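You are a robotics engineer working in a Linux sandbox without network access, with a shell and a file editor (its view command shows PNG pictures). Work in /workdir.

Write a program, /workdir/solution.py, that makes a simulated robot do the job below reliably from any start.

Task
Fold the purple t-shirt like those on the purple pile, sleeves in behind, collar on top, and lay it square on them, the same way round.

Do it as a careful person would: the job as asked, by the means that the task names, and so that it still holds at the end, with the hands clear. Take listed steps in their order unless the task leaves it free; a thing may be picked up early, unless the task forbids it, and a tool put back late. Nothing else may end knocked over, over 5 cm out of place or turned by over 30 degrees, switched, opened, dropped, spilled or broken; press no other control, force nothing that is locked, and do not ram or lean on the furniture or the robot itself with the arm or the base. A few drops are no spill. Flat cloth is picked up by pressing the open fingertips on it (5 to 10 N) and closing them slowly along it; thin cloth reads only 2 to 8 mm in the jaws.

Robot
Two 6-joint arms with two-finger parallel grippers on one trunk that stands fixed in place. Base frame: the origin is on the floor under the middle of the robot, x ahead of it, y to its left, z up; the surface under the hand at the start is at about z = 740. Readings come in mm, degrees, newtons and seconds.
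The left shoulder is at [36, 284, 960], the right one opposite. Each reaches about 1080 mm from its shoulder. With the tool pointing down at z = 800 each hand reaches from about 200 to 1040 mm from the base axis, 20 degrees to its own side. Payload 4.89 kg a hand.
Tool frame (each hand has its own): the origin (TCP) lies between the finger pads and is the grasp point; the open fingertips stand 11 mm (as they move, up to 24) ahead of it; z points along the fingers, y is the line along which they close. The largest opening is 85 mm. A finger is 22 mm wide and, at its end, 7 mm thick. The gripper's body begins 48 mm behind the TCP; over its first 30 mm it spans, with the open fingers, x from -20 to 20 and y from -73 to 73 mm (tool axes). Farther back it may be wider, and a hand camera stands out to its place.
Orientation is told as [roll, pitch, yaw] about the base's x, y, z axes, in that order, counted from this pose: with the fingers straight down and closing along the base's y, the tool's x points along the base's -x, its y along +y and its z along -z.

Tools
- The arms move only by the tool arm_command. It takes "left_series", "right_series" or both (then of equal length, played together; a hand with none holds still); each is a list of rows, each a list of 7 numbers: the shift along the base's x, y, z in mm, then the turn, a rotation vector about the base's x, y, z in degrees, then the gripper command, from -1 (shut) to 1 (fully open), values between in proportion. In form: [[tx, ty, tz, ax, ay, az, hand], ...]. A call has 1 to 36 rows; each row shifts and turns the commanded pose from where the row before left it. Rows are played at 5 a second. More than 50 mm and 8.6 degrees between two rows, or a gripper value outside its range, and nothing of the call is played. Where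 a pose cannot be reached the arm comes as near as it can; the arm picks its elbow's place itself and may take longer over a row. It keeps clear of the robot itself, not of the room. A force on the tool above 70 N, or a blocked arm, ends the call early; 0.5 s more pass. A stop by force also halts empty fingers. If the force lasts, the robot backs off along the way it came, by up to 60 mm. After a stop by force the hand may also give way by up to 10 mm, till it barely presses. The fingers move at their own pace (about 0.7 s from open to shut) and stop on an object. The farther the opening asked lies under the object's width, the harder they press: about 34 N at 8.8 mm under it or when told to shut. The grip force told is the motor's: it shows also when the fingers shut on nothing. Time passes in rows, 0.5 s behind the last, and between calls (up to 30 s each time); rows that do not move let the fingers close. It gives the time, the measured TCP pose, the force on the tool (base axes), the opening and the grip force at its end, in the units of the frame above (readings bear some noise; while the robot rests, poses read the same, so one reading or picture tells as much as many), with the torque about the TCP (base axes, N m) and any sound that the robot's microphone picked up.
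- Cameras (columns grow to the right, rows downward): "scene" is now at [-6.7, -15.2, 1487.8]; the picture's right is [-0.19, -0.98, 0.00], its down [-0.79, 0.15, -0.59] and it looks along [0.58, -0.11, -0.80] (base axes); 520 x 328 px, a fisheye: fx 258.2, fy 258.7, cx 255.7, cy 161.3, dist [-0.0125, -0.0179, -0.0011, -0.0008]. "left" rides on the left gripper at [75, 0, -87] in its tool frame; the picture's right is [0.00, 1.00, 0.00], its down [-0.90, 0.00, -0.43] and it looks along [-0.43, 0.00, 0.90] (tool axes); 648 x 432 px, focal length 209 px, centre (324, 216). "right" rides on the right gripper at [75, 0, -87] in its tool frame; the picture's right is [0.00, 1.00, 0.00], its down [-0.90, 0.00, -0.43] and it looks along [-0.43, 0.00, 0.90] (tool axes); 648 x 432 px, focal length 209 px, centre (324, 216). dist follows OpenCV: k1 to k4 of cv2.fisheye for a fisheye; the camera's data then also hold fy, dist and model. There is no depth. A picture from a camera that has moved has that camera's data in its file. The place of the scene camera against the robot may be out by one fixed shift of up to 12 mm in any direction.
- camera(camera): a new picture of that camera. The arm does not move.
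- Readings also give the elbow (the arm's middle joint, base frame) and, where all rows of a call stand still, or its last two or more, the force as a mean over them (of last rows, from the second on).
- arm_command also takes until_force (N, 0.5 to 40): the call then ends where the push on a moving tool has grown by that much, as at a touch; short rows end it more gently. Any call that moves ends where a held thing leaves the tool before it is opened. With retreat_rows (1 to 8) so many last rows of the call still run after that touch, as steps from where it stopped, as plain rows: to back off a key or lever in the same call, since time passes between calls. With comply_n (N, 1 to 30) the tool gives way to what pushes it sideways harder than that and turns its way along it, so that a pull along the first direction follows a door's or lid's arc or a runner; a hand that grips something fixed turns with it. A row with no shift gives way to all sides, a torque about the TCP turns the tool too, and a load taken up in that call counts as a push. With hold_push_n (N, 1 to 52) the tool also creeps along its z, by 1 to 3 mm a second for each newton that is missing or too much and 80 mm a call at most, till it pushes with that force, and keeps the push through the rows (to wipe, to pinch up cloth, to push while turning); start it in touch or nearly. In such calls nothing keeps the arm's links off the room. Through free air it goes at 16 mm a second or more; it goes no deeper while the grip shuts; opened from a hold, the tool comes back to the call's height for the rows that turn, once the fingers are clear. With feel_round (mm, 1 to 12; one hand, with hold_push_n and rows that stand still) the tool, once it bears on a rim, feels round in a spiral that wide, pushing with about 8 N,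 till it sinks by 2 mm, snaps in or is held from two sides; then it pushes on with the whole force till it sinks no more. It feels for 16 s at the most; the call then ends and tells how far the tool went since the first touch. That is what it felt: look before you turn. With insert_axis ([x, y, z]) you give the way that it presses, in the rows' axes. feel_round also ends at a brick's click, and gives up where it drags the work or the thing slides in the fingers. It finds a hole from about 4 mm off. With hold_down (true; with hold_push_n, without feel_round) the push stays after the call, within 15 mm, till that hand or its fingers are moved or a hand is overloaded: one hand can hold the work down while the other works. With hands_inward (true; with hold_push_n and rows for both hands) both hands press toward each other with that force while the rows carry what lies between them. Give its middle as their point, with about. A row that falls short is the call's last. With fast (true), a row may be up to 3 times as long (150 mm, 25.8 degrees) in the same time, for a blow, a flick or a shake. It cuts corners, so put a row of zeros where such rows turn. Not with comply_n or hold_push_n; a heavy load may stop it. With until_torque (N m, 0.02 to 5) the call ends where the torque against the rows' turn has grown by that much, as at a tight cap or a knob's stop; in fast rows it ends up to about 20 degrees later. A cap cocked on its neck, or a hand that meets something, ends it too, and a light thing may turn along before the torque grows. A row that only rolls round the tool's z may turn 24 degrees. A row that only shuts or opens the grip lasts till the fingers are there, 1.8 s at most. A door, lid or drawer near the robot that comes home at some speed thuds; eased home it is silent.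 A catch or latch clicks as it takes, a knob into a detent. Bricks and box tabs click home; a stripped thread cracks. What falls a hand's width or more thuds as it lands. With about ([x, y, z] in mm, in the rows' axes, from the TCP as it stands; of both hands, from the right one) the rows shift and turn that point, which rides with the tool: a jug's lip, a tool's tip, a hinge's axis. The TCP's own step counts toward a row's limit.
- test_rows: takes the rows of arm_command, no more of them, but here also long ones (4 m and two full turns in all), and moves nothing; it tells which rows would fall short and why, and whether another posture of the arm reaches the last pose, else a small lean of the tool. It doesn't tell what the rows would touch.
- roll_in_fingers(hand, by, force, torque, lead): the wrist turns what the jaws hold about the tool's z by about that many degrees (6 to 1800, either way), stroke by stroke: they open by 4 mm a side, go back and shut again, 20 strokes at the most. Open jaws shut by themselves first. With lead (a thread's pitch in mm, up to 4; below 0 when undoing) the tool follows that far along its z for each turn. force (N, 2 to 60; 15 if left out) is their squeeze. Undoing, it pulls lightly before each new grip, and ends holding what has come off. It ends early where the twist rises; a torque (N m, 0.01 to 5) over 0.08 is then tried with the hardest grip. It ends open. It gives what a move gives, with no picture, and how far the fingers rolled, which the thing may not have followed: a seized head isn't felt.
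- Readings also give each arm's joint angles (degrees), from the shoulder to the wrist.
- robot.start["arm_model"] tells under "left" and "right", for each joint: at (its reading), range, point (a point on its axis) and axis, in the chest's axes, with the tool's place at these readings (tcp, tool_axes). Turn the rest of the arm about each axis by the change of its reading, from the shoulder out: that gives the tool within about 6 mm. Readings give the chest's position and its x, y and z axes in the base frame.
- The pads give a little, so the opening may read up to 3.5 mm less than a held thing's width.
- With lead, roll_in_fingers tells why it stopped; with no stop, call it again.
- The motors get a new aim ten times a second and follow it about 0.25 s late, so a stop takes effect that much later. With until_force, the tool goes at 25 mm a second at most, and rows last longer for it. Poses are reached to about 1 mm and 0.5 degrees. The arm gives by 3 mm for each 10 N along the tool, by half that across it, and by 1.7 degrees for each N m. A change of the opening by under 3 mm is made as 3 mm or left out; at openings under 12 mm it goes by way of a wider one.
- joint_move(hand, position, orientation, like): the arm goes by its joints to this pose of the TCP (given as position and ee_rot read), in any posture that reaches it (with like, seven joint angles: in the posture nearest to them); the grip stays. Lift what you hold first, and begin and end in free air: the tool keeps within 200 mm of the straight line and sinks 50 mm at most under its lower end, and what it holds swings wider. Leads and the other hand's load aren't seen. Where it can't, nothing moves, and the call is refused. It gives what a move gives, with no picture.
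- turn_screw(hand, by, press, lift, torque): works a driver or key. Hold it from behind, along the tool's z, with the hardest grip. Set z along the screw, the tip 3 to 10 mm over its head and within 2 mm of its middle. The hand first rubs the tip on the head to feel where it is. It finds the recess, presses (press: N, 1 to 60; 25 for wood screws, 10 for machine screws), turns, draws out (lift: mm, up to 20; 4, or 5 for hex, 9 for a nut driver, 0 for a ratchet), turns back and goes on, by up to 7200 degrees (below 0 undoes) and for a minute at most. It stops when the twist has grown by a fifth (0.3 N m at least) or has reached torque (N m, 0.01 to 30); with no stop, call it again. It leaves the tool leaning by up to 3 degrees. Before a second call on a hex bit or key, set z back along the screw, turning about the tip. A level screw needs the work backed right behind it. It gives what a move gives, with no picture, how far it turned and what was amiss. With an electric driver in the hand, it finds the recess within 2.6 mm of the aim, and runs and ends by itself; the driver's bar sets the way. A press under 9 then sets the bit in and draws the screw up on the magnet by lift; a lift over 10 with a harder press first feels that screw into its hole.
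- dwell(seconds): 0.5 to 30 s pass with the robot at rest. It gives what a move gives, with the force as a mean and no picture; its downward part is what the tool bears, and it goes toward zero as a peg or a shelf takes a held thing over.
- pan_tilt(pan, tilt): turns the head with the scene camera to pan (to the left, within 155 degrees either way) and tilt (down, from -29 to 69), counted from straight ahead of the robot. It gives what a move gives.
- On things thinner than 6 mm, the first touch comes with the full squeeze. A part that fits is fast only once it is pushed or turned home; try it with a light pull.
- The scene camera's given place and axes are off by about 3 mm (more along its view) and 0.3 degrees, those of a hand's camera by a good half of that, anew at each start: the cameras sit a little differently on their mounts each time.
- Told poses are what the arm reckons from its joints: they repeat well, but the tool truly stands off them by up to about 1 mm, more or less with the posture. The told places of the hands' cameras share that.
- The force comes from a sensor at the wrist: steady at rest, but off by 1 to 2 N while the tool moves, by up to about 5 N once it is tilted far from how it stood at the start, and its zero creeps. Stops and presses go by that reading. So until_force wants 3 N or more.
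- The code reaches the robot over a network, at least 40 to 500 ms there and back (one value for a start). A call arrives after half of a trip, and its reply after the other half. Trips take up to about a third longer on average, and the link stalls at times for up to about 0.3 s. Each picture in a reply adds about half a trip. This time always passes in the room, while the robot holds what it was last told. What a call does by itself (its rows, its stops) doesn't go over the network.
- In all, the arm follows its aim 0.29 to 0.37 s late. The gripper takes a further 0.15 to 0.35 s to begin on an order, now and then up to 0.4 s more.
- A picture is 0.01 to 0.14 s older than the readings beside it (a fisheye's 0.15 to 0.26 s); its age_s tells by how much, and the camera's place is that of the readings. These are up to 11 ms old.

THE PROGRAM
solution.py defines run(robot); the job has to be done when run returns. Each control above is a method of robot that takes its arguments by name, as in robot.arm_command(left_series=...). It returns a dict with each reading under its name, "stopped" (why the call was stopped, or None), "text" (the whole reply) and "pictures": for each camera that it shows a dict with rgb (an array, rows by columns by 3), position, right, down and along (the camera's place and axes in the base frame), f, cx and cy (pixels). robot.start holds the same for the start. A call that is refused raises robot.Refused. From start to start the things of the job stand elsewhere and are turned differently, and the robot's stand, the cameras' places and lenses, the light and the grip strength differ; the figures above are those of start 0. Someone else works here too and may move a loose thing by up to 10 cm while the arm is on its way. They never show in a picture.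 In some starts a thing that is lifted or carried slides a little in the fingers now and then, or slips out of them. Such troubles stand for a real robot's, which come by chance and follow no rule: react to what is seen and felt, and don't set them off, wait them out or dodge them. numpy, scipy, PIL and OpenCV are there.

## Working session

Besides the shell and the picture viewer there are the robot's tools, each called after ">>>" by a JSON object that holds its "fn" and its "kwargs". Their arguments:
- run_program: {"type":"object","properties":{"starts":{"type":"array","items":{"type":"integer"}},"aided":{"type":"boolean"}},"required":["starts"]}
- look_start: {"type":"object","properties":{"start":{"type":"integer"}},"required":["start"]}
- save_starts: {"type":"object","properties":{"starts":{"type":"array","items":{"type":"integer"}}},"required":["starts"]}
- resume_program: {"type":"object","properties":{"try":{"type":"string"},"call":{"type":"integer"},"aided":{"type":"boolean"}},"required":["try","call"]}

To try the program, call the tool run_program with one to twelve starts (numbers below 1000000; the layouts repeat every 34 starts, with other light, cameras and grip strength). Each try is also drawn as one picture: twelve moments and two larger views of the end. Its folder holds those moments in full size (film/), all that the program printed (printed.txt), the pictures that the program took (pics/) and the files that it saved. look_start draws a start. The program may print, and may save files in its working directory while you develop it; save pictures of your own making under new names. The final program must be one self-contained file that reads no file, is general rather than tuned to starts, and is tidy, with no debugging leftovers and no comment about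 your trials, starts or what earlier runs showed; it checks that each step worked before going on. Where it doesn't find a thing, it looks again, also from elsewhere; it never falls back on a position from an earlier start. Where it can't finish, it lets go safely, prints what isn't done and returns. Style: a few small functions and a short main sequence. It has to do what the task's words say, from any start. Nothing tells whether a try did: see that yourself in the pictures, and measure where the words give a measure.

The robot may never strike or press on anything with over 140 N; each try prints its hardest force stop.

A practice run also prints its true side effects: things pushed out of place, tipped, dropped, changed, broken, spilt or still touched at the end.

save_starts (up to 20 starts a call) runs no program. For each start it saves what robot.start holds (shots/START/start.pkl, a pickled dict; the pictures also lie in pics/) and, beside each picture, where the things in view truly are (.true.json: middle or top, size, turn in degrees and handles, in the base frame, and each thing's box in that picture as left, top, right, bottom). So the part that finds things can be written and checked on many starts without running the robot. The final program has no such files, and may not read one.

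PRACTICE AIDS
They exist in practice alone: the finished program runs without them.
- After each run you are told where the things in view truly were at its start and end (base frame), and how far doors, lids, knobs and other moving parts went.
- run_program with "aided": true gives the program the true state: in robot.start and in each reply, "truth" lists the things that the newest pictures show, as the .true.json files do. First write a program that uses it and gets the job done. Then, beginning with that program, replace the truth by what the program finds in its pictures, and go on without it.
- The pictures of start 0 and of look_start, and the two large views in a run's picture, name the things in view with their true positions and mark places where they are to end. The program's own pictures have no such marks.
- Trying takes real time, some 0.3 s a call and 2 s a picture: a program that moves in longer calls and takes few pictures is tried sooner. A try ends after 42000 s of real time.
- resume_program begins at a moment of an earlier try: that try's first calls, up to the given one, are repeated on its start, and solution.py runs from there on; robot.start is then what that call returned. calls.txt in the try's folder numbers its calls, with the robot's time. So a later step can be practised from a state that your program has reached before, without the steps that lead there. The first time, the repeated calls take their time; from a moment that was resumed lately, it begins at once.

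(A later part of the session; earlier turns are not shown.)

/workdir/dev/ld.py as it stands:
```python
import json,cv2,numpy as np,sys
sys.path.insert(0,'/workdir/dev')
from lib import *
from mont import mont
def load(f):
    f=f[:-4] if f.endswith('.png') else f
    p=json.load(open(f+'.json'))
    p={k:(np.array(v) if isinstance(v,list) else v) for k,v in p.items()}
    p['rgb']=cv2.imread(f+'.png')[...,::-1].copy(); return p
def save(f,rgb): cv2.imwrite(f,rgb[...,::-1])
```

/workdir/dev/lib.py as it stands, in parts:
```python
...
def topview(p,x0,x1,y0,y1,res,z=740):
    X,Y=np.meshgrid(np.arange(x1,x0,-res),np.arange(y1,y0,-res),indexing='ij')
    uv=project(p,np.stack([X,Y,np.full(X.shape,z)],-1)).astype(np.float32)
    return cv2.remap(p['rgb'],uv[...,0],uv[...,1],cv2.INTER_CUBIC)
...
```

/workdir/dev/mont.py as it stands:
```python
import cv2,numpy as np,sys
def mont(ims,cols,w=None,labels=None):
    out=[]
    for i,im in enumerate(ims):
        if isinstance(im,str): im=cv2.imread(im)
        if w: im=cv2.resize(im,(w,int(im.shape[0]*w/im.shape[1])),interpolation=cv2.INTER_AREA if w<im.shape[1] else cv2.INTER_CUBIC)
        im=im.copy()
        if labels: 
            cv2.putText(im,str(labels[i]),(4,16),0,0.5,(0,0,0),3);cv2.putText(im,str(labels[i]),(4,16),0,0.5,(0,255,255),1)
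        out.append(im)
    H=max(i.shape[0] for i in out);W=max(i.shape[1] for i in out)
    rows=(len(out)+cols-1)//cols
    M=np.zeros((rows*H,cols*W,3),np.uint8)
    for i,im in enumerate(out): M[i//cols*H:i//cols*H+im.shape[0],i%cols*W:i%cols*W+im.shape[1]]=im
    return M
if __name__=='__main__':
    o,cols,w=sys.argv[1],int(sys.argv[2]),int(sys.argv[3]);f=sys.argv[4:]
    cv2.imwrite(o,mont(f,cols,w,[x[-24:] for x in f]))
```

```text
#51 arm_co  t=121.7 real=2270 l(590 251 1192|0 0 -90|F 0 0 -1|o 85.3) r(589 -9 1193|0 0 90|F -0 0 1|o 85.3) 
     T 530 -22 750 | 552 12 743 | 330 246 707 | 563 334 754 N 322 417 767 open 0.47 top 775.0

start 22: the program ran to its end; ended at 113 s after 53 calls; force stops 0; side effects: none; picture: runs/007_start22/film.png
truly, at the start (base frame, mm): purple t-shirt middle [463.0, -64.0, 766.0], its own corners (two of the hem, then the upper outer ends) [[382.0, -4.0, 742.0], [481.0, -137.0, 742.0], [502.0, -119.0, 756.0], [451.0, 14.0, 741.0]], the middle of its top edge [560.0, -143.0, 748.0], 20% lying open; folded purple t-shirt middle [449.0, -336.0, 771.0], turned -94.0 degrees; folded purple t-shirt middle [458.0, -336.0, 750.0], turned -97.0 degrees
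truly, at the end (base frame, mm): purple t-shirt middle [512.0, 11.0, 749.0], its own corners (two of the hem, then the upper outer ends) [[360.0, -131.0, 763.0], [321.0, 66.0, 745.0], [604.0, 228.0, 744.0], [570.0, -86.0, 741.0]], the middle of its top edge [725.0, 53.0, 742.0], 63% lying open
 arm_co  t=85.8 real=2768 l(604 143 1192|-0 0 -90|F 0 -0 -0|o 84.9) r(604 -118 1192|-0 0 90|F -0 0 0|o 85.1) 
     T 755 -227 747 | 847 -99 742 | 595 129 741 | 511 56 753 N 405 50 745 open 0.65 top 776.0 
== hem ('right', 'left') 0.4613240887049071
== pinch {'right': (array([ 740., -218.,  740.]), 58, array([0., 0.])), 'left': (array([830., -94., 741.]), -76, array([ 1., -6.]))}
#40 arm_co  t=89.4 real=2803 l(829 -92 770|-0 -6 -76|F 1 0 0|o 44.9) r(740 -218 769|0 0 58|F -1 -1 2|o 45.3) 
     T 755 -227 747 | 847 -99 742 | 595 129 741 | 511 56 753 N 405 50 745 open 0.65 top 769.0 
#41 arm_co  t=93.0 real=3069 l(829 -92 767|-0 -6 -76|F 1 -0 6|o 3.7) r(739 -217 770|0 -0 58|F -2 0 7|o 4.4) 
     T 741 -217 746 | 832 -102 743 | 598 124 741 | 516 51 753 N 409 44 745 open 0.64 top 779.0 
#42 arm_co  t=96.3 real=3209 l(600 37 1289|-1 -1 -40|F 1 -21 -0|o 3.7) r(599 -212 1289|0 -1 95|F -1 20 -1|o 3.9) 
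     T 600 -211 1266 | 605 33 1264 | 577 53 902 | 509 -245 914 N 595 -114 842 open 0.15 top 1299.0 
#43 arm_co  t=97.5 real=3247 l(598 35 1290|-1 -1 -40|F 1 -15 0|o 3.7) r(597 -210 1290|0 -1 95|F -1 16 -1|o 3.9) stopped in row 2 (left hand): the force on the tool changed by as much as was asked; the c
     T 598 -208 1267 | 604 30 1265 | 595 40 903 | 508 -233 913 N 614 -113 841 open 0.13 top 1299.0 
== width 243.11086356201983
#44 arm_co  t=99.8 real=3335 l(599 34 1289|-0 -0 -40|F 1 -15 1|o 3.7) r(599 -209 1289|0 -1 95|F -1 15 -1|o 3.9) 
     T 599 -208 1265 | 605 30 1264 | 613 53 904 | 534 -234 907 N 626 -112 841 open 0.12 top 1297.0 
== print pixels 295
== lay2 Box(centre=array([324.81348578, -25.05657365]), heading=15, length=0, width=0) 0.2864229999123804
#47 arm_co  t=106.0 real=3716 l(297 90 773|0 -0 -25|F 5 -12 1|o 3.7) r(357 -141 774|-0 0 110|F -3 12 3|o 3.9) 
     T 358 -140 749 | 303 88 748 | 609 227 744 | 570 -85 741 N 726 52 742 open 0.64 top 784.0 
#48 arm_co  t=108.2 real=3788 l(297 90 773|0 -0 -25|F 0 -0 0|o 39.6) r(357 -141 775|-0 0 110|F -1 1 1|o 40.0) 
     T 375 -133 751 | 318 68 745 | 604 228 744 | 570 -86 741 N 725 52 742 open 0.63 top 786.0 
#49 arm_co  t=109.5 real=3818 l(296 93 882|1 1 -25|F 0 0 0|o 39.6) r(357 -144 882|-0 1 110|F -0 0 -0|o 40.0) 
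     T 361 -131 763 | 321 66 745 | 604 228 744 | 570 -86 741 N 725 53 742 open 0.63 top 790.0 
#50 arm_co  t=112.1 real=3831 l(518 157 1192|0 0 -90|F 0 0 0|o 85.1) r(519 -104 1192|0 0 90|F -1 -1 -0|o 84.9) 
     T 360 -131 763 | 321 66 745 | 604 228 744 | 570 -86 741 N 725 53 742 open 0.63 top 790.0

start 24: the program ran to its end; ended at 218 s after 89 calls; force stops 0; side effects: none; picture: runs/007_start24/film.png
truly, at the start (base frame, mm): purple t-shirt middle [511.0, -109.0, 766.0], its own corners (two of the hem, then the upper outer ends) [[424.0, -58.0, 742.0], [537.0, -180.0, 742.0], [556.0, -160.0, 756.0], [492.0, -33.0, 741.0]], the middle of its top edge [616.0, -178.0, 748.0], 20% lying open; folded purple t-shirt middle [534.0, -361.0, 771.0], turned -92.0 degrees; folded purple t-shirt middle [543.0, -360.0, 750.0], turned -95.0 degrees
truly, at the end (base frame, mm): purple t-shirt middle [496.0, -375.0, 802.0], its own corners (two of the hem, then the upper outer ends) [[451.0, -294.0, 800.0], [626.0, -382.0, 783.0], [439.0, -448.0, 747.0], [407.0, -357.0, 828.0]], the middle of its top edge [614.0, -407.0, 803.0], 25% lying open; folded purple t-shirt middle [534.0, -361.0, 771.0], turned -92.0 degrees; folded purple t-shirt middle [543.0, -360.0, 750.0], turned -95.0 degrees
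 764 open 0.36 top 787.0 
#72 arm_co  t=180.6 real=4773 l(455 130 1192|-0 -0 -90|F 1 0 0|o 84.6) r(455 -131 1192|-0 0 90|F -1 0 -0|o 85.0) 
     T 350 -135 746 | 286 28 751 | 498 141 771 | 545 40 741 N 329 49 764 open 0.36 top 787.0 
== packet -9.24431991377711 48.781702851519086 260.8302972936486 286.7388324494958
== turn 158.68493652248924
#75 arm_co  t=184.7 real=4786 l(440 480 1162|-0 0 0|F 1 0 0|o 84.6) r(455 -131 1192|-0 0 90|F -1 0 -0|o 85.0) 
     T 350 -135 746 | 286 28 751 | 498 141 771 | 545 40 741 N 329 49 764 open 0.36 top 787.0 
== pinch {'right': (array([309.,   1., 735.]), 109, array([-0.,  0.]))}
#76 arm_co  t=187.8 real=4807 l(440 480 1162|-0 0 0|F 0 -0 0|o 84.6) r(308 1 772|0 0 109|F 0 -0 0|o 65.1) 
     T 350 -135 746 | 287 27 751 | 498 141 771 | 545 40 741 N 333 46 763 open 0.36 top 787.0 
#77 arm_co  t=190.2 real=4889 l(440 480 1162|-0 0 0|F 0 -0 0|o 84.6) r(311 2 770|-0 -0 110|F 2 1 9|o 4.3) 
     T 339 -148 746 | 275 29 760 | 480 136 771 | 526 48 743 N 318 41 759 open 0.36 top 786.0 
#78 arm_co  t=193.3 real=4970 l(440 479 1162|-0 0 0|F 1 -0 0|o 84.6) r(450 50 1088|1 0 110|F -0 -0 -2|o 4.3) 
     T 454 -40 842 | 427 54 1049 | 442 167 830 | 532 60 837 N 445 87 1049 open 0.13 top 1084.0 
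#80 arm_co  t=199.8 real=5187 l(440 480 1162|-0 0 0|F 0 -0 0|o 84.6) r(413 -358 1092|-0 -0 -92|F -0 0 -1|o 4.3) 
     T 443 -277 845 | 433 -372 1052 | 395 -478 834 | 334 -341 842 N 405 -395 1052 open 0.14 top 1090.0 
#82 arm_co  t=204.2 real=5377 l(440 480 1162|-0 0 0|F 0 0 0|o 84.6) r(642 -365 816|0 0 -92|F -1 -0 1|o 4.3) 
     T 455 -294 804 | 634 -381 782 | 438 -452 746 | 413 -355 836 N 618 -402 802 open 0.25 top 858.0 
#83 arm_co  t=205.8 real=5445 l(440 480 1162|-0 0 0|F 0 0 0|o 84.6) r(642 -365 815|0 0 -92|F -0 0 0|o 40.6) 
     T 451 -294 800 | 625 -382 783 | 439 -448 747 | 407 -357 829 N 612 -404 805 open 0.25 top 855.0 
#84 arm_co  t=207.3 real=5486 l(440 480 1162|-0 0 0|F 1 0 0|o 84.6) r(642 -365 925|0 0 -92|F -0 -0 -1|o 40.6) 
     T 451 -294 800 | 626 -382 783 | 439 -448 747 | 407 -357 828 N 614 -407 803 open 0.25 top 855.0 
#85 arm_co  t=213.2 real=5502 l(440 480 1162|-0 0 0|F 0 0 -0|o 84.6) r(534 -490 1193|-0 -0 90|F 0 0 -1|o 85.0) 
     T 451 -294 800 | 626 -382 783 | 439 -448 747 | 407 -357 828 N 614 -407 803 open 0.25 top 855.0 
#88 arm_co  t=217.2 real=5518 l(440 480 1162|-0 0 0|F 0 0 0|o 84.6) r(534 -361 962|-0 0 0|F -0 0 0|o 85.0) 
     T 451 -294 800 | 626 -382 783 | 439 -448 747 | 407 -357 828 N 614 -407 803 open 0.25 top 855.0

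start 26: the program ran to its end; ended at 110 s after 50 calls; force stops 0; side effects: none; picture: runs/007_start26/film.png
truly, at the start (base frame, mm): purple t-shirt middle [421.0, 61.0, 766.0], its own corners (two of the hem, then the upper outer ends) [[330.0, 105.0, 742.0], [453.0, -7.0, 742.0], [470.0, 15.0, 756.0], [395.0, 135.0, 741.0]], the middle of its top edge [531.0, 3.0, 748.0], 20% lying open; folded purple t-shirt middle [447.0, -252.0, 771.0], turned -103.0 degrees; folded purple t-shirt middle [457.0, -255.0, 750.0], turned -106.0 degrees
truly, at the end (base frame, mm): purple t-shirt middle [370.0, 227.0, 750.0], its own corners (two of the hem, then the upper outer ends) [[430.0, -36.0, 744.0], [362.0, 1.0, 742.0], [303.0, 267.0, 763.0], [555.0, 336.0, 753.0]], the middle of its top edge [382.0, 427.0, 754.0], 49% lying open
) r(687 -200 773|-0 0 -1|F -0 -1 -0|o 40.0) 
     T 433 -34 743 | 363 0 742 | 307 277 765 | 567 325 753 N 409 431 752 open 0.5 top 779.0 
#33 arm_co  t=77.6 real=1762 l(894 157 883|0 0 -85|F -0 0 0|o 40.0) r(687 -200 884|-0 0 -1|F 0 -0 -1|o 40.0) 
     T 433 -34 743 | 363 0 742 | 307 277 765 | 567 325 753 N 409 431 752 open 0.5 top 779.0 
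#34 arm_co  t=81.0 real=1770 l(617 209 1192|0 -0 -90|F -0 -0 -0|o 85.3) r(617 -51 1190|0 0 90|F 0 -0 -0|o 85.3) 
     T 433 -34 743 | 363 0 742 | 307 277 765 | 567 325 753 N 409 431 752 open 0.5 top 779.0 
== hem ('right', 'left') 17.827279313142878
== pinch {'right': (array([420., -21., 740.]), 45, array([0., 0.])), 'left': (array([367.,  18., 740.]), -12, array([ 0., -0.]))}
#38 arm_co  t=85.0 real=1784 l(400 50 899|-0 -1 -24|F -8 11 -7|o 44.8) r(446 -28 896|2 -0 50|F 8 -12 7|o 45.2) 
     T 433 -34 743 | 363 0 742 | 307 277 765 | 567 325 753 N 409 431 752 open 0.5 top 779.0 
#39 arm_co  t=87.2 real=1791 l(402 47 888|0 -0 -24|F -5 4 -4|o 0.0) r(445 -26 893|1 0 50|F 5 -3 4|o 0.0) 
     T 433 -34 743 | 363 0 742 | 307 277 765 | 567 325 753 N 409 431 752 open 0.5 top 779.0 
#40 arm_co  t=90.4 real=1801 l(602 108 1294|-0 0 -54|F 0 0 -0|o 0.0) r(600 -152 1292|0 0 20|F -0 0 -0|o 0.0) 
     T 433 -34 743 | 363 0 742 | 307 277 765 | 567 325 753 N 409 431 752 open 0.5 top 779.0 
#41 arm_co  t=94.5 real=1811 l(601 188 1292|-0 0 -54|F -0 0 0|o 0.0) r(599 -230 1292|0 0 20|F 0 0 -0|o 0.0) 
     T 433 -34 743 | 363 0 742 | 307 277 765 | 567 325 753 N 409 431 752 open 0.5 top 779.0 
== width 418.7602502705128
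== print pixels 68
== lay2 Box(centre=array([341.02308297, 180.54838073]), heading=-15, length=0, width=0) 1.3225305010924804
#44 arm_co  t=102.5 real=1852 l(394 378 772|0 -0 -69|F 0 0 0|o 0.0) r(288 -18 772|-0 -0 5|F -0 -0 0|o 0.0) 
     T 433 -34 743 | 363 0 742 | 307 277 764 | 567 325 753 N 404 430 752 open 0.5 top 779.0 
#45 arm_co  t=104.2 real=1918 l(394 378 772|0 -0 -69|F 0 0 0|o 40.0) r(288 -18 772|-0 -0 5|F 0 -0 0|o 40.0) 
     T 430 -36 744 | 362 1 742 | 302 267 763 | 555 336 753 N 382 425 753 open 0.49 top 781.0 
#46 arm_co  t=105.6 real=1989 l(394 378 883|0 -0 -69|F -1 -0 -0|o 40.0) r(289 -19 882|-0 -0 5|F 0 -0 -0|o 40.0) 
     T 430 -36 744 | 362 1 742 | 303 267 763 | 555 336 753 N 382 427 753 open 0.49 top 781.0 
#47 arm_co  t=108.8 real=2006 l(534 258 1193|0 0 -90|F 0 0 -0|o 85.3) r(535 -1 1192|-0 0 90|F -0 -0 -0|o 85.3) 
     T 430 -36 744 | 362 1 742 | 303 267 763 | 555 336 753 N 382 427 754 open 0.49 top 781.0

start 30: the program ran to its end; ended at 203 s after 98 calls; force stops 0; side effects: none; picture: runs/007_start30/film.png
truly, at the start (base frame, mm): purple t-shirt middle [396.0, 16.0, 766.0], its own corners (two of the hem, then the upper outer ends) [[326.0, 88.0, 742.0], [403.0, -59.0, 742.0], [427.0, -45.0, 756.0], [397.0, 94.0, 741.0]], the middle of its top edge [479.0, -77.0, 748.0], 20% lying open; folded purple t-shirt middle [499.0, -325.0, 771.0], turned -83.0 degrees; folded purple t-shirt middle [511.0, -315.0, 750.0], turned -85.0 degrees
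truly, at the end (base frame, mm): purple t-shirt middle [466.0, -285.0, 782.0], its own corners (two of the hem, then the upper outer ends) [[388.0, -104.0, 742.0], [445.0, -178.0, 742.0], [427.0, -453.0, 741.0], [550.0, -187.0, 741.0]], the middle of its top edge [583.0, -379.0, 794.0], 41% lying open; folded purple t-shirt middle [499.0, -325.0, 771.0], turned -83.0 degrees; folded purple t-shirt middle [511.0, -315.0, 750.0], turned -85.0 degrees
 -0 0 -0|o 40.0) r(373 -75 891|0 -0 -14|F 0 -0 0|o 40.0) 
     T 619 -32 742 | 363 -84 758 | 378 -124 745 | 450 181 742 N 308 -61 742 open 0.48 top 782.0 
#82 arm_co  t=177.9 real=5073 l(510 107 1192|0 0 -90|F -0 0 -0|o 85.2) r(511 -153 1192|-0 0 90|F 0 0 -0|o 85.2) 
     T 619 -32 742 | 363 -84 758 | 378 -124 745 | 450 181 742 N 308 -61 742 open 0.48 top 782.0 
== packet 479.9800385307584 18.179197074179456 278.44754943835375 371.497515125738
== turn 21.287953125969977
== pinch {'right': (array([327., -77., 735.]), 76, array([0., 0.])), 'left': (array([367.,  78., 735.]), -104, array([-0., -0.]))}
#85 arm_co  t=181.1 real=5098 l(367 78 773|0 0 -104|F 1 -0 1|o 65.2) r(328 -77 772|0 -0 76|F 0 -1 1|o 65.2) 
     T 619 -32 742 | 362 -84 753 | 378 -124 745 | 450 181 742 N 308 -61 742 open 0.48 top 783.0 
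#86 arm_co  t=183.9 real=5199 l(367 77 766|0 -0 -104|F -1 0 8|o 3.2) r(328 -76 768|0 -0 75|F 1 1 8|o 2.0) 
     T 598 -37 742 | 337 -77 744 | 355 -116 745 | 424 190 742 N 305 -59 742 open 0.46 top 783.0 
#87 arm_co  t=187.0 real=5335 l(512 41 1088|0 0 -104|F 0 0 -1|o 3.2) r(472 -114 1088|0 0 75|F 0 0 -0|o 2.0) 
     T 620 -47 742 | 546 -123 760 | 523 -148 830 | 518 115 989 N 453 -98 1048 open 0.24 top 1077.0 
#89 arm_co  t=189.9 real=5432 l(368 -260 1092|0 0 -83|F 0 0 -1|o 2.8) r(388 -419 1092|0 0 97|F 1 0 0|o 2.0) 
     T 389 -105 742 | 445 -178 742 | 454 -444 831 | 368 -174 991 N 365 -410 1050 open 0.23 top 1080.0 
#91 arm_co  t=194.0 real=5614 l(596 -232 816|-0 0 -83|F -1 -0 0|o 2.8) r(616 -391 816|0 0 97|F 0 -0 1|o 2.0) 
     T 388 -104 742 | 445 -178 742 | 427 -453 741 | 550 -187 741 N 589 -382 797 open 0.4 top 837.0 
#92 arm_co  t=195.5 real=5704 l(596 -232 815|-0 0 -83|F -1 -0 -0|o 40.0) r(616 -391 816|0 0 97|F 0 -0 0|o 40.0) 
     T 388 -104 742 | 445 -178 742 | 427 -453 741 | 550 -187 741 N 576 -383 799 open 0.41 top 836.0 
#93 arm_co  t=196.9 real=5757 l(596 -232 926|-0 0 -83|F -0 -0 0|o 40.0) r(616 -391 926|-0 0 97|F 0 0 0|o 40.0) 
     T 388 -104 742 | 445 -178 742 | 427 -453 741 | 550 -187 741 N 583 -379 794 open 0.41 top 836.0 
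#94 arm_co  t=199.0 real=5762 l(596 -232 925|-0 0 -83|F 0 0 -0|o 40.0) r(498 -455 1192|-0 0 90|F 0 -0 0|o 85.2) 
     T 388 -104 742 | 445 -178 742 | 427 -453 741 | 550 -187 741 N 583 -379 794 open 0.41 top 836.0 
#97 arm_co  t=202.5 real=5775 l(596 -232 925|-0 0 -83|F 0 0 -0|o 40.0) r(500 -325 963|0 0 -0|F 0 -0 0|o 85.2) 
     T 388 -104 742 | 445 -178 742 | 427 -453 741 | 550 -187 741 N 583 -379 794 open 0.41 top 836.0

start 31: the program ran to its end; ended at 283 s after 106 calls; force stops 0; side effects: none; picture: runs/007_start31/film.png
truly, at the start (base frame, mm): purple t-shirt middle [660.0, -75.0, 766.0], its own corners (two of the hem, then the upper outer ends) [[561.0, -57.0, 742.0], [709.0, -133.0, 742.0], [720.0, -107.0, 756.0], [616.0, -11.0, 741.0]], the middle of its top edge [782.0, -103.0, 748.0], 20% lying open; folded purple t-shirt middle [655.0, -340.0, 771.0], turned -95.0 degrees; folded purple t-shirt middle [664.0, -341.0, 750.0], turned -98.0 degrees
truly, at the end (base frame, mm): purple t-shirt middle [680.0, -312.0, 799.0], its own corners (two of the hem, then the upper outer ends) [[748.0, -208.0, 742.0], [701.0, -384.0, 783.0], [561.0, -439.0, 790.0], [688.0, -277.0, 794.0]], the middle of its top edge [747.0, -328.0, 794.0], 28% lying open; folded purple t-shirt middle [655.0, -340.0, 771.0], turned -95.0 degrees; folded purple t-shirt middle [664.0, -341.0, 750.0], turned -98.0 degrees
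_co  t=242.3 real=6007 l(663 220 1192|0 0 -90|F 1 -0 -1|o 85.2) r(665 -41 1192|-0 -0 90|F -0 0 -1|o 85.2) 
     T 786 18 777 | 699 204 748 | 648 240 749 | 703 66 760 N 790 149 742 open 0.32 top 785.0 
== packet 413.7318104529091 23.757186247894317 198.84547854842094 308.5957393112438
== turn 145.9787267752974
#92 arm_co  t=246.5 real=6018 l(440 480 1162|-0 -0 -0|F 1 -0 0|o 85.2) r(665 -40 1192|-0 -0 90|F 0 1 0|o 85.2) 
     T 786 18 777 | 699 204 748 | 648 240 749 | 703 66 760 N 790 149 742 open 0.32 top 785.0 
== pinch {'right': (array([759., 169., 736.]), 86, array([0., 2.]))}
#93 arm_co  t=249.6 real=6029 l(440 480 1162|-0 -0 -0|F 1 -0 -0|o 85.2) r(759 168 773|-0 -2 86|F 0 0 -0|o 65.2) 
     T 786 18 777 | 699 204 748 | 648 240 749 | 703 66 760 N 790 149 742 open 0.32 top 785.0 
#94 arm_co  t=253.5 real=6124 l(440 480 1163|-0 -0 -0|F 1 -0 -0|o 85.2) r(758 169 767|-0 -2 86|F -2 -0 8|o 4.5) 
     T 794 27 780 | 729 206 749 | 671 252 744 | 712 70 760 N 772 153 741 open 0.31 top 786.0 
#95 arm_co  t=256.8 real=6191 l(440 480 1163|-0 -0 -0|F 1 0 -0|o 85.2) r(628 96 1087|0 0 87|F 0 1 -2|o 4.0) 
     T 701 55 931 | 599 136 1002 | 662 215 879 | 615 28 968 N 639 91 1058 open 0.13 top 1099.0 
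#97 arm_co  t=263.7 real=6325 l(440 480 1163|-0 -0 -0|F 1 -0 -0|o 85.2) r(533 -331 1092|-0 0 -128|F 1 1 -0|o 4.0) 
     T 497 -251 933 | 549 -376 999 | 477 -420 867 | 582 -287 962 N 528 -322 1063 open 0.12 top 1105.0 
#99 arm_co  t=268.1 real=6427 l(440 480 1163|-0 -0 -0|F 1 -0 -0|o 85.2) r(762 -349 816|-0 0 -128|F 0 0 -0|o 4.0) 
     T 707 -218 814 | 702 -384 783 | 561 -438 790 | 689 -279 792 N 757 -338 794 open 0.22 top 877.0 
#100 arm_co  t=269.7 real=6471 l(440 480 1163|-0 -0 -0|F 1 -0 -0|o 85.2) r(762 -349 815|-0 0 -128|F 1 0 -0|o 40.0) 
     T 748 -208 742 | 701 -384 783 | 561 -439 790 | 688 -277 794 N 743 -327 793 open 0.27 top 864.0 
#101 arm_co  t=271.2 real=6504 l(440 480 1163|-0 -0 -0|F 1 -0 -0|o 85.2) r(762 -349 926|0 0 -128|F -0 1 -0|o 40.0) 
     T 748 -208 742 | 701 -384 783 | 561 -439 790 | 688 -277 794 N 747 -328 794 open 0.28 top 864.0 
#102 arm_co  t=278.1 real=6519 l(440 480 1163|-0 -0 -0|F 0 -0 -1|o 85.2) r(654 -469 1192|0 -0 90|F 1 1 0|o 84.8) 
     T 748 -208 742 | 701 -384 783 | 561 -439 790 | 688 -277 794 N 747 -328 794 open 0.28 top 864.0 
#105 arm_co  t=282.2 real=6532 l(440 480 1163|-0 -0 -0|F 0 -0 -1|o 85.2) r(655 -340 962|0 0 0|F 0 0 -0|o 84.8) 
     T 748 -208 742 | 701 -384 783 | 561 -439 790 | 688 -277 794 N 747 -328 794 open 0.28 top 864.0
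```

```bash
cd /workdir
cat > dev/looks.py <<'E'
import sys,glob,re,os;sys.path.insert(0,'/workdir/dev')
from ld import *
def looks(run):
    fs=sorted(glob.glob(run+'/pics/*.png')); out=[]
    for a,b in zip(fs,fs[1:]):
        if a.endswith('_left.png') and b.endswith('_right.png') and '000_' not in a: out.append((a,b))
    return out
def merged(a,b,half=350,res=1.6,c=None):
    A,B=load(a),load(b)
    if c is None: c=(A['position'][:2]+B['position'][:2])/2
    va,vb=[topview(p,c[0]-half,c[0]+half,c[1]-half,c[1]+half,res,745) for p in (A,B)]
    v=va.copy(); n=v.shape[1]//2; v[:,n:]=vb[:,n:]; return v
E
python3 - <<'E'
import sys;sys.path.insert(0,'dev')
from looks import *
ims=[];L=[]
for s in [0,4,7,11,17,18,21,22,24,26,30,31]:
    l=looks(f'runs/007_start{s}')
    for k in (1,2,3):
        ims.append(merged(*l[k],half=390,res=2.5)); L.append(f'{s}:{k}')
save('pics/a.png',mont(ims,6,None,L))
E
grep -h "width" runs/007_start*/printed.txt | awk '{printf "%.0f ",$3}'; echo; grep -c . runs/007_start4/printed.txt; sed -n 1,48p runs/007_start4/printed.txt | cut -c1-170
```

```text
342 0 0 478 292 0 421 0 0 0 0 458 420 0 417 0 0 0 0 482 267 0 267 0 0 0 0 476 310 0 273 0 0 0 0 474 86 0 417 0 0 0 0 469 245 0 243 0 0 0 0 487 318 0 283 0 0 0 0 456 421 0 419 0 0 0 0 479 262 0 268 0 0 0 0 490 328 0 316 0 0 0 0 479 266 0 280 0 0 0 0 492 350 0 307 0 
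158
4 Thu Dec 31 15:19:33 2026
{'w': 45, 'n': 2, 'dir': 'along', 'shake': 0, 'step': 48, 'two': True, 'half': 'top', 'last': 'two'}
#0 start t=0.0 real=0 l(597 316 1074|0 0 0|F 0 0 0|o 85.2) r(599 -187 1053|0 0 0|F 0 0 0|o 85.2) 
     T 382 81 742 | 513 -21 742 | 529 2 756 | 444 116 741 N 590 -6 748 open 0.2 top 822.0 
Box(centre=array([617.43353082, 285.10304878]), heading=89.4974136352539, length=np.float64(1428.0), width=np.float64(768.0)) Box(centre=array([ 482., -256.]), heading=19
#1 pan_ti  t=1.7 real=4 l(597 316 1074|0 0 0|F -0 -0 0|o 85.2) r(599 -187 1053|0 0 0|F 0 0 -0|o 85.2) 
     T 382 81 742 | 513 -21 742 | 529 2 756 | 444 116 741 N 590 -6 748 open 0.2 top 822.0 
#2 arm_co  t=5.0 real=13 l(475 175 1192|0 0 -90|F 0 0 -0|o 85.2) r(476 -85 1193|-0 0 90|F 1 0 -1|o 85.2) 
     T 382 81 742 | 513 -21 742 | 529 2 756 | 444 116 741 N 590 -6 748 open 0.2 top 822.0 
#5 arm_co  t=8.9 real=27 l(476 175 1192|0 0 -90|F 0 0 -0|o 85.2) r(450 -401 1162|0 -0 -0|F 1 1 0|o 85.2) 
     T 382 81 742 | 513 -21 742 | 529 2 756 | 444 116 741 N 590 -6 748 open 0.2 top 822.0 
== pinch {'left': (array([589.,  33., 740.]), -1, array([ 0., -0.]))}
#6 arm_co  t=12.5 real=57 l(590 32 771|0 -0 -0|F -0 1 -0|o 45.1) r(450 -400 1162|0 -0 -0|F 1 1 -0|o 85.2) 
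     T 382 81 742 | 513 -21 742 | 529 2 756 | 444 116 741 N 590 -5 747 open 0.2 top 822.0 
#7 arm_co  t=20.1 real=511 l(590 32 768|0 -0 -1|F -1 1 7|o 6.5) r(450 -400 1162|0 -0 -0|F 1 1 0|o 85.2) 
     T 382 81 742 | 514 -21 742 | 533 -2 758 | 444 116 741 N 591 17 746 open 0.19 top 820.0 
== strip Box(centre=array([648.89720889,  -4.18406978]), heading=60, length=0, width=0) 0.0
#8 arm_co  t=23.7 real=641 l(591 -86 1357|-12 -18 1|F -1 0 -4|o 5.5) r(450 -400 1162|0 -0 -0|F 1 1 -0|o 85.2) 
     T 563 -112 848 | 582 -29 863 | 564 -167 1173 | 616 -129 1109 N 600 -108 1329 open 0.09 top 1352.0 
#9 arm_co  t=27.3 real=748 l(823 299 892|-0 0 -1|F -0 -1 0|o 5.2) r(450 -400 1162|0 -0 -0|F 0 1 -1|o 85.2) 
     T 617 -15 742 | 646 81 744 | 784 167 784 | 774 196 741 N 825 287 868 open 0.26 top 883.0 
#10 arm_co  t=30.8 real=901 l(824 299 892|-0 0 -1|F 0 -0 -0|o 5.2) r(619 -56 992|0 -0 60|F 1 1 0|o 45.1) 
     T 617 -15 742 | 646 81 744 | 784 166 784 | 774 196 741 N 826 287 867 open 0.26 top 883.0 
== tip [638.8972   -46.684082]
== pinch {'right': (array([643., -29., 740.]), -14, array([ 0., -0.]))}
#13 arm_co  t=34.5 real=1021 l(824 299 892|0 0 -1|F 0 -0 -0|o 5.2) r(644 -30 770|0 0 -14|F 1 2 1|o 45.1) 
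     T 617 -16 742 | 646 81 744 | 784 166 784 | 774 196 741 N 826 287 867 open 0.26 top 883.0 
#14 arm_co  t=42.3 real=1478 l(824 299 892|-0 0 -1|F -0 -0 -0|o 5.2) r(644 -29 768|0 -0 -14|F 1 2 7|o 6.5) 
     T 615 -29 741 | 647 81 742 | 785 165 784 | 774 196 741 N 826 287 867 open 0.26 top 883.0 
== lay1 Box(centre=array([526.75281204, 321.89988616]), heading=-60, length=0, width=0) 0.059799359871236274
#15 arm_co  t=46.1 real=1630 l(881 139 1161|7 -17 -33|F -2 -0 -3|o 5.5) r(506 -82 1159|-0 0 -45|F 2 1 0|o 5.2) 
     T 478 -88 1097 | 512 -33 910 | 888 93 901 | 807 67 936 N 885 126 1135 open 0.18 top 1154.0 
#16 arm_co  t=48.0 real=1706 l(897 149 1161|8 -19 -33|F -3 -1 -3|o 6.0) r(490 -92 1160|0 0 -46|F 3 2 -1|o 6.0) stopped in row 3 (left hand): the force on the tool changed
     T 466 -91 1094 | 516 -32 924 | 854 144 899 | 794 66 954 N 901 137 1127 open 0.17 top 1155.0 
== width 478.90916481159917
#18 arm_co  t=51.6 real=1823 l(732 440 772|0 -1 -32|F -1 -2 0|o 5.5) r(322 204 772|0 -0 -46|F 3 0 0|o 5.5) 
     T 321 167 742 | 442 90 742 | 776 245 743 | 699 231 764 N 727 428 749 open 0.51 top 768.0 
#19 arm_co  t=54.1 real=1918 l(731 439 771|0 -0 -32|F 0 0 -0|o 39.6) r(322 205 772|-0 0 -46|F 1 1 0|o 40.4) 
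     T 327 178 742 | 443 90 742 | 776 245 743 | 699 231 764 N 720 415 747 open 0.52 top 768.0 
#20 arm_co  t=55.4 real=1980 l(731 439 882|0 -0 -32|F 0 -0 -0|o 39.6) r(322 205 881|-0 0 -46|F 1 1 0|o 40.8) 
     T 326 176 742 | 443 90 742 | 776 245 743 | 699 231 764 N 720 424 755 open 0.53 top 768.0 
#21 arm_co  t=60.3 real=1994 l(626 279 1191|0 0 -90|F -0 1 -0|o 85.2) r(628 18 1193|0 -0 90|F -0 1 -0|o 84.8) 
     T 326 176 742 | 443 90 742 | 776 245 743 | 699 231 764 N 720 424 755 open 0.53 top 768.0 
== hem ('left', 'right') 0.46924052519724413
== pinch {'left': (array([338., 189., 740.]), -43, array([ 0., -0.])), 'right': (array([451., 106., 740.]), -25, array([ 0., -0.]))}
#25 arm_co  t=65.4 real=2029 l(339 192 769|-2 -0 -42|F 6 12 -1|o 45.1) r(448 104 769|2 0 -23|F -4 -11 2|o 44.9) 
     T 326 176 742 | 444 89 742 | 776 245 743 | 699 231 764 N 720 424 755 open 0.53 top 768.0 
#26 arm_co  t=69.2 real=2177 l(340 193 769|-2 -0 -42|F 7 13 6|o 5.5) r(448 104 767|2 1 -23|F -5 -12 7|o 4.3) 
```

View /workdir/pics/a.png

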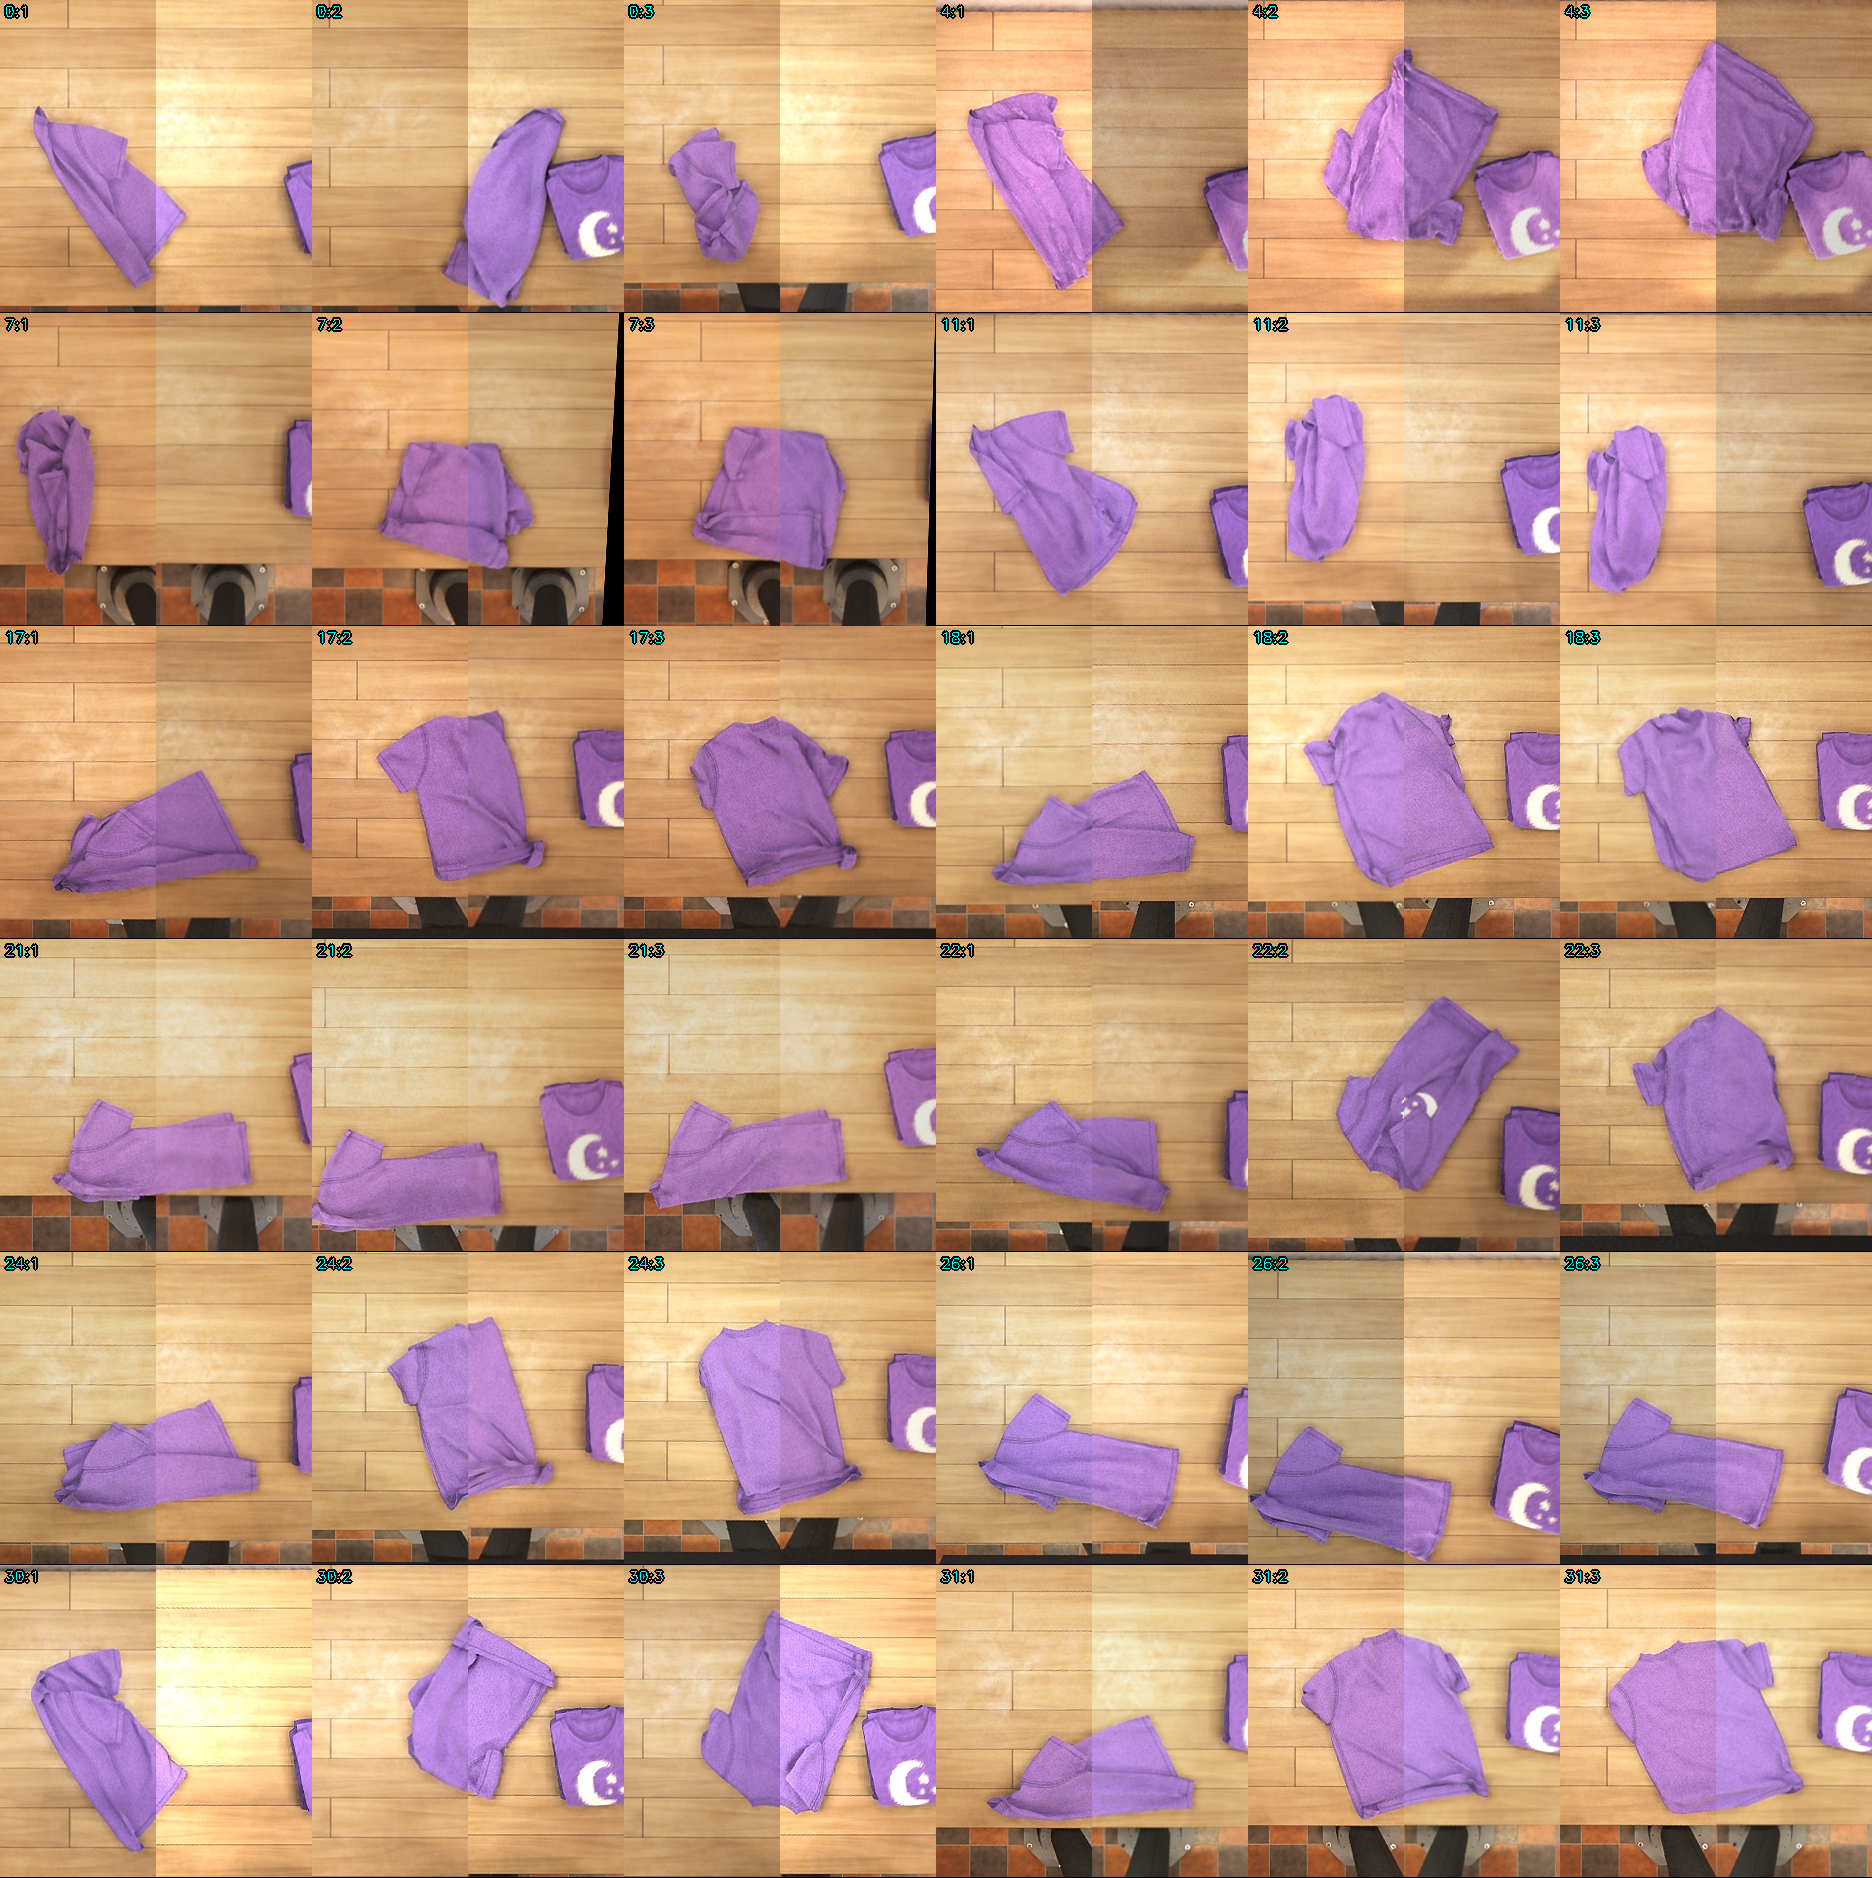

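```bash
cd /workdir; ls; ls runs; wc -l src/*.py dev/*.py
```

```text
dev
pics
runs
shots
solution.py
src
start0
002_start1
004_start0
005_start0
005_start10
005_start2
006_start0
006_start12
006_start4
006_start7
007_start0
007_start11
007_start17
007_start18
007_start21
007_start22
007_start24
007_start26
007_start30
007_start31
007_start4
007_start7
   65 src/a_head.py
  111 src/b_see.py
  136 src/d_arms.py
   60 src/e_plan.py
   31 dev/dry.py
   18 dev/e1.py
   22 dev/e2.py
   44 dev/e3.py
  175 dev/e4.py
   10 dev/ld.py
   83 dev/lib.py
   12 dev/looks.py
    9 dev/mk.py
   18 dev/mont.py
  794 total
```

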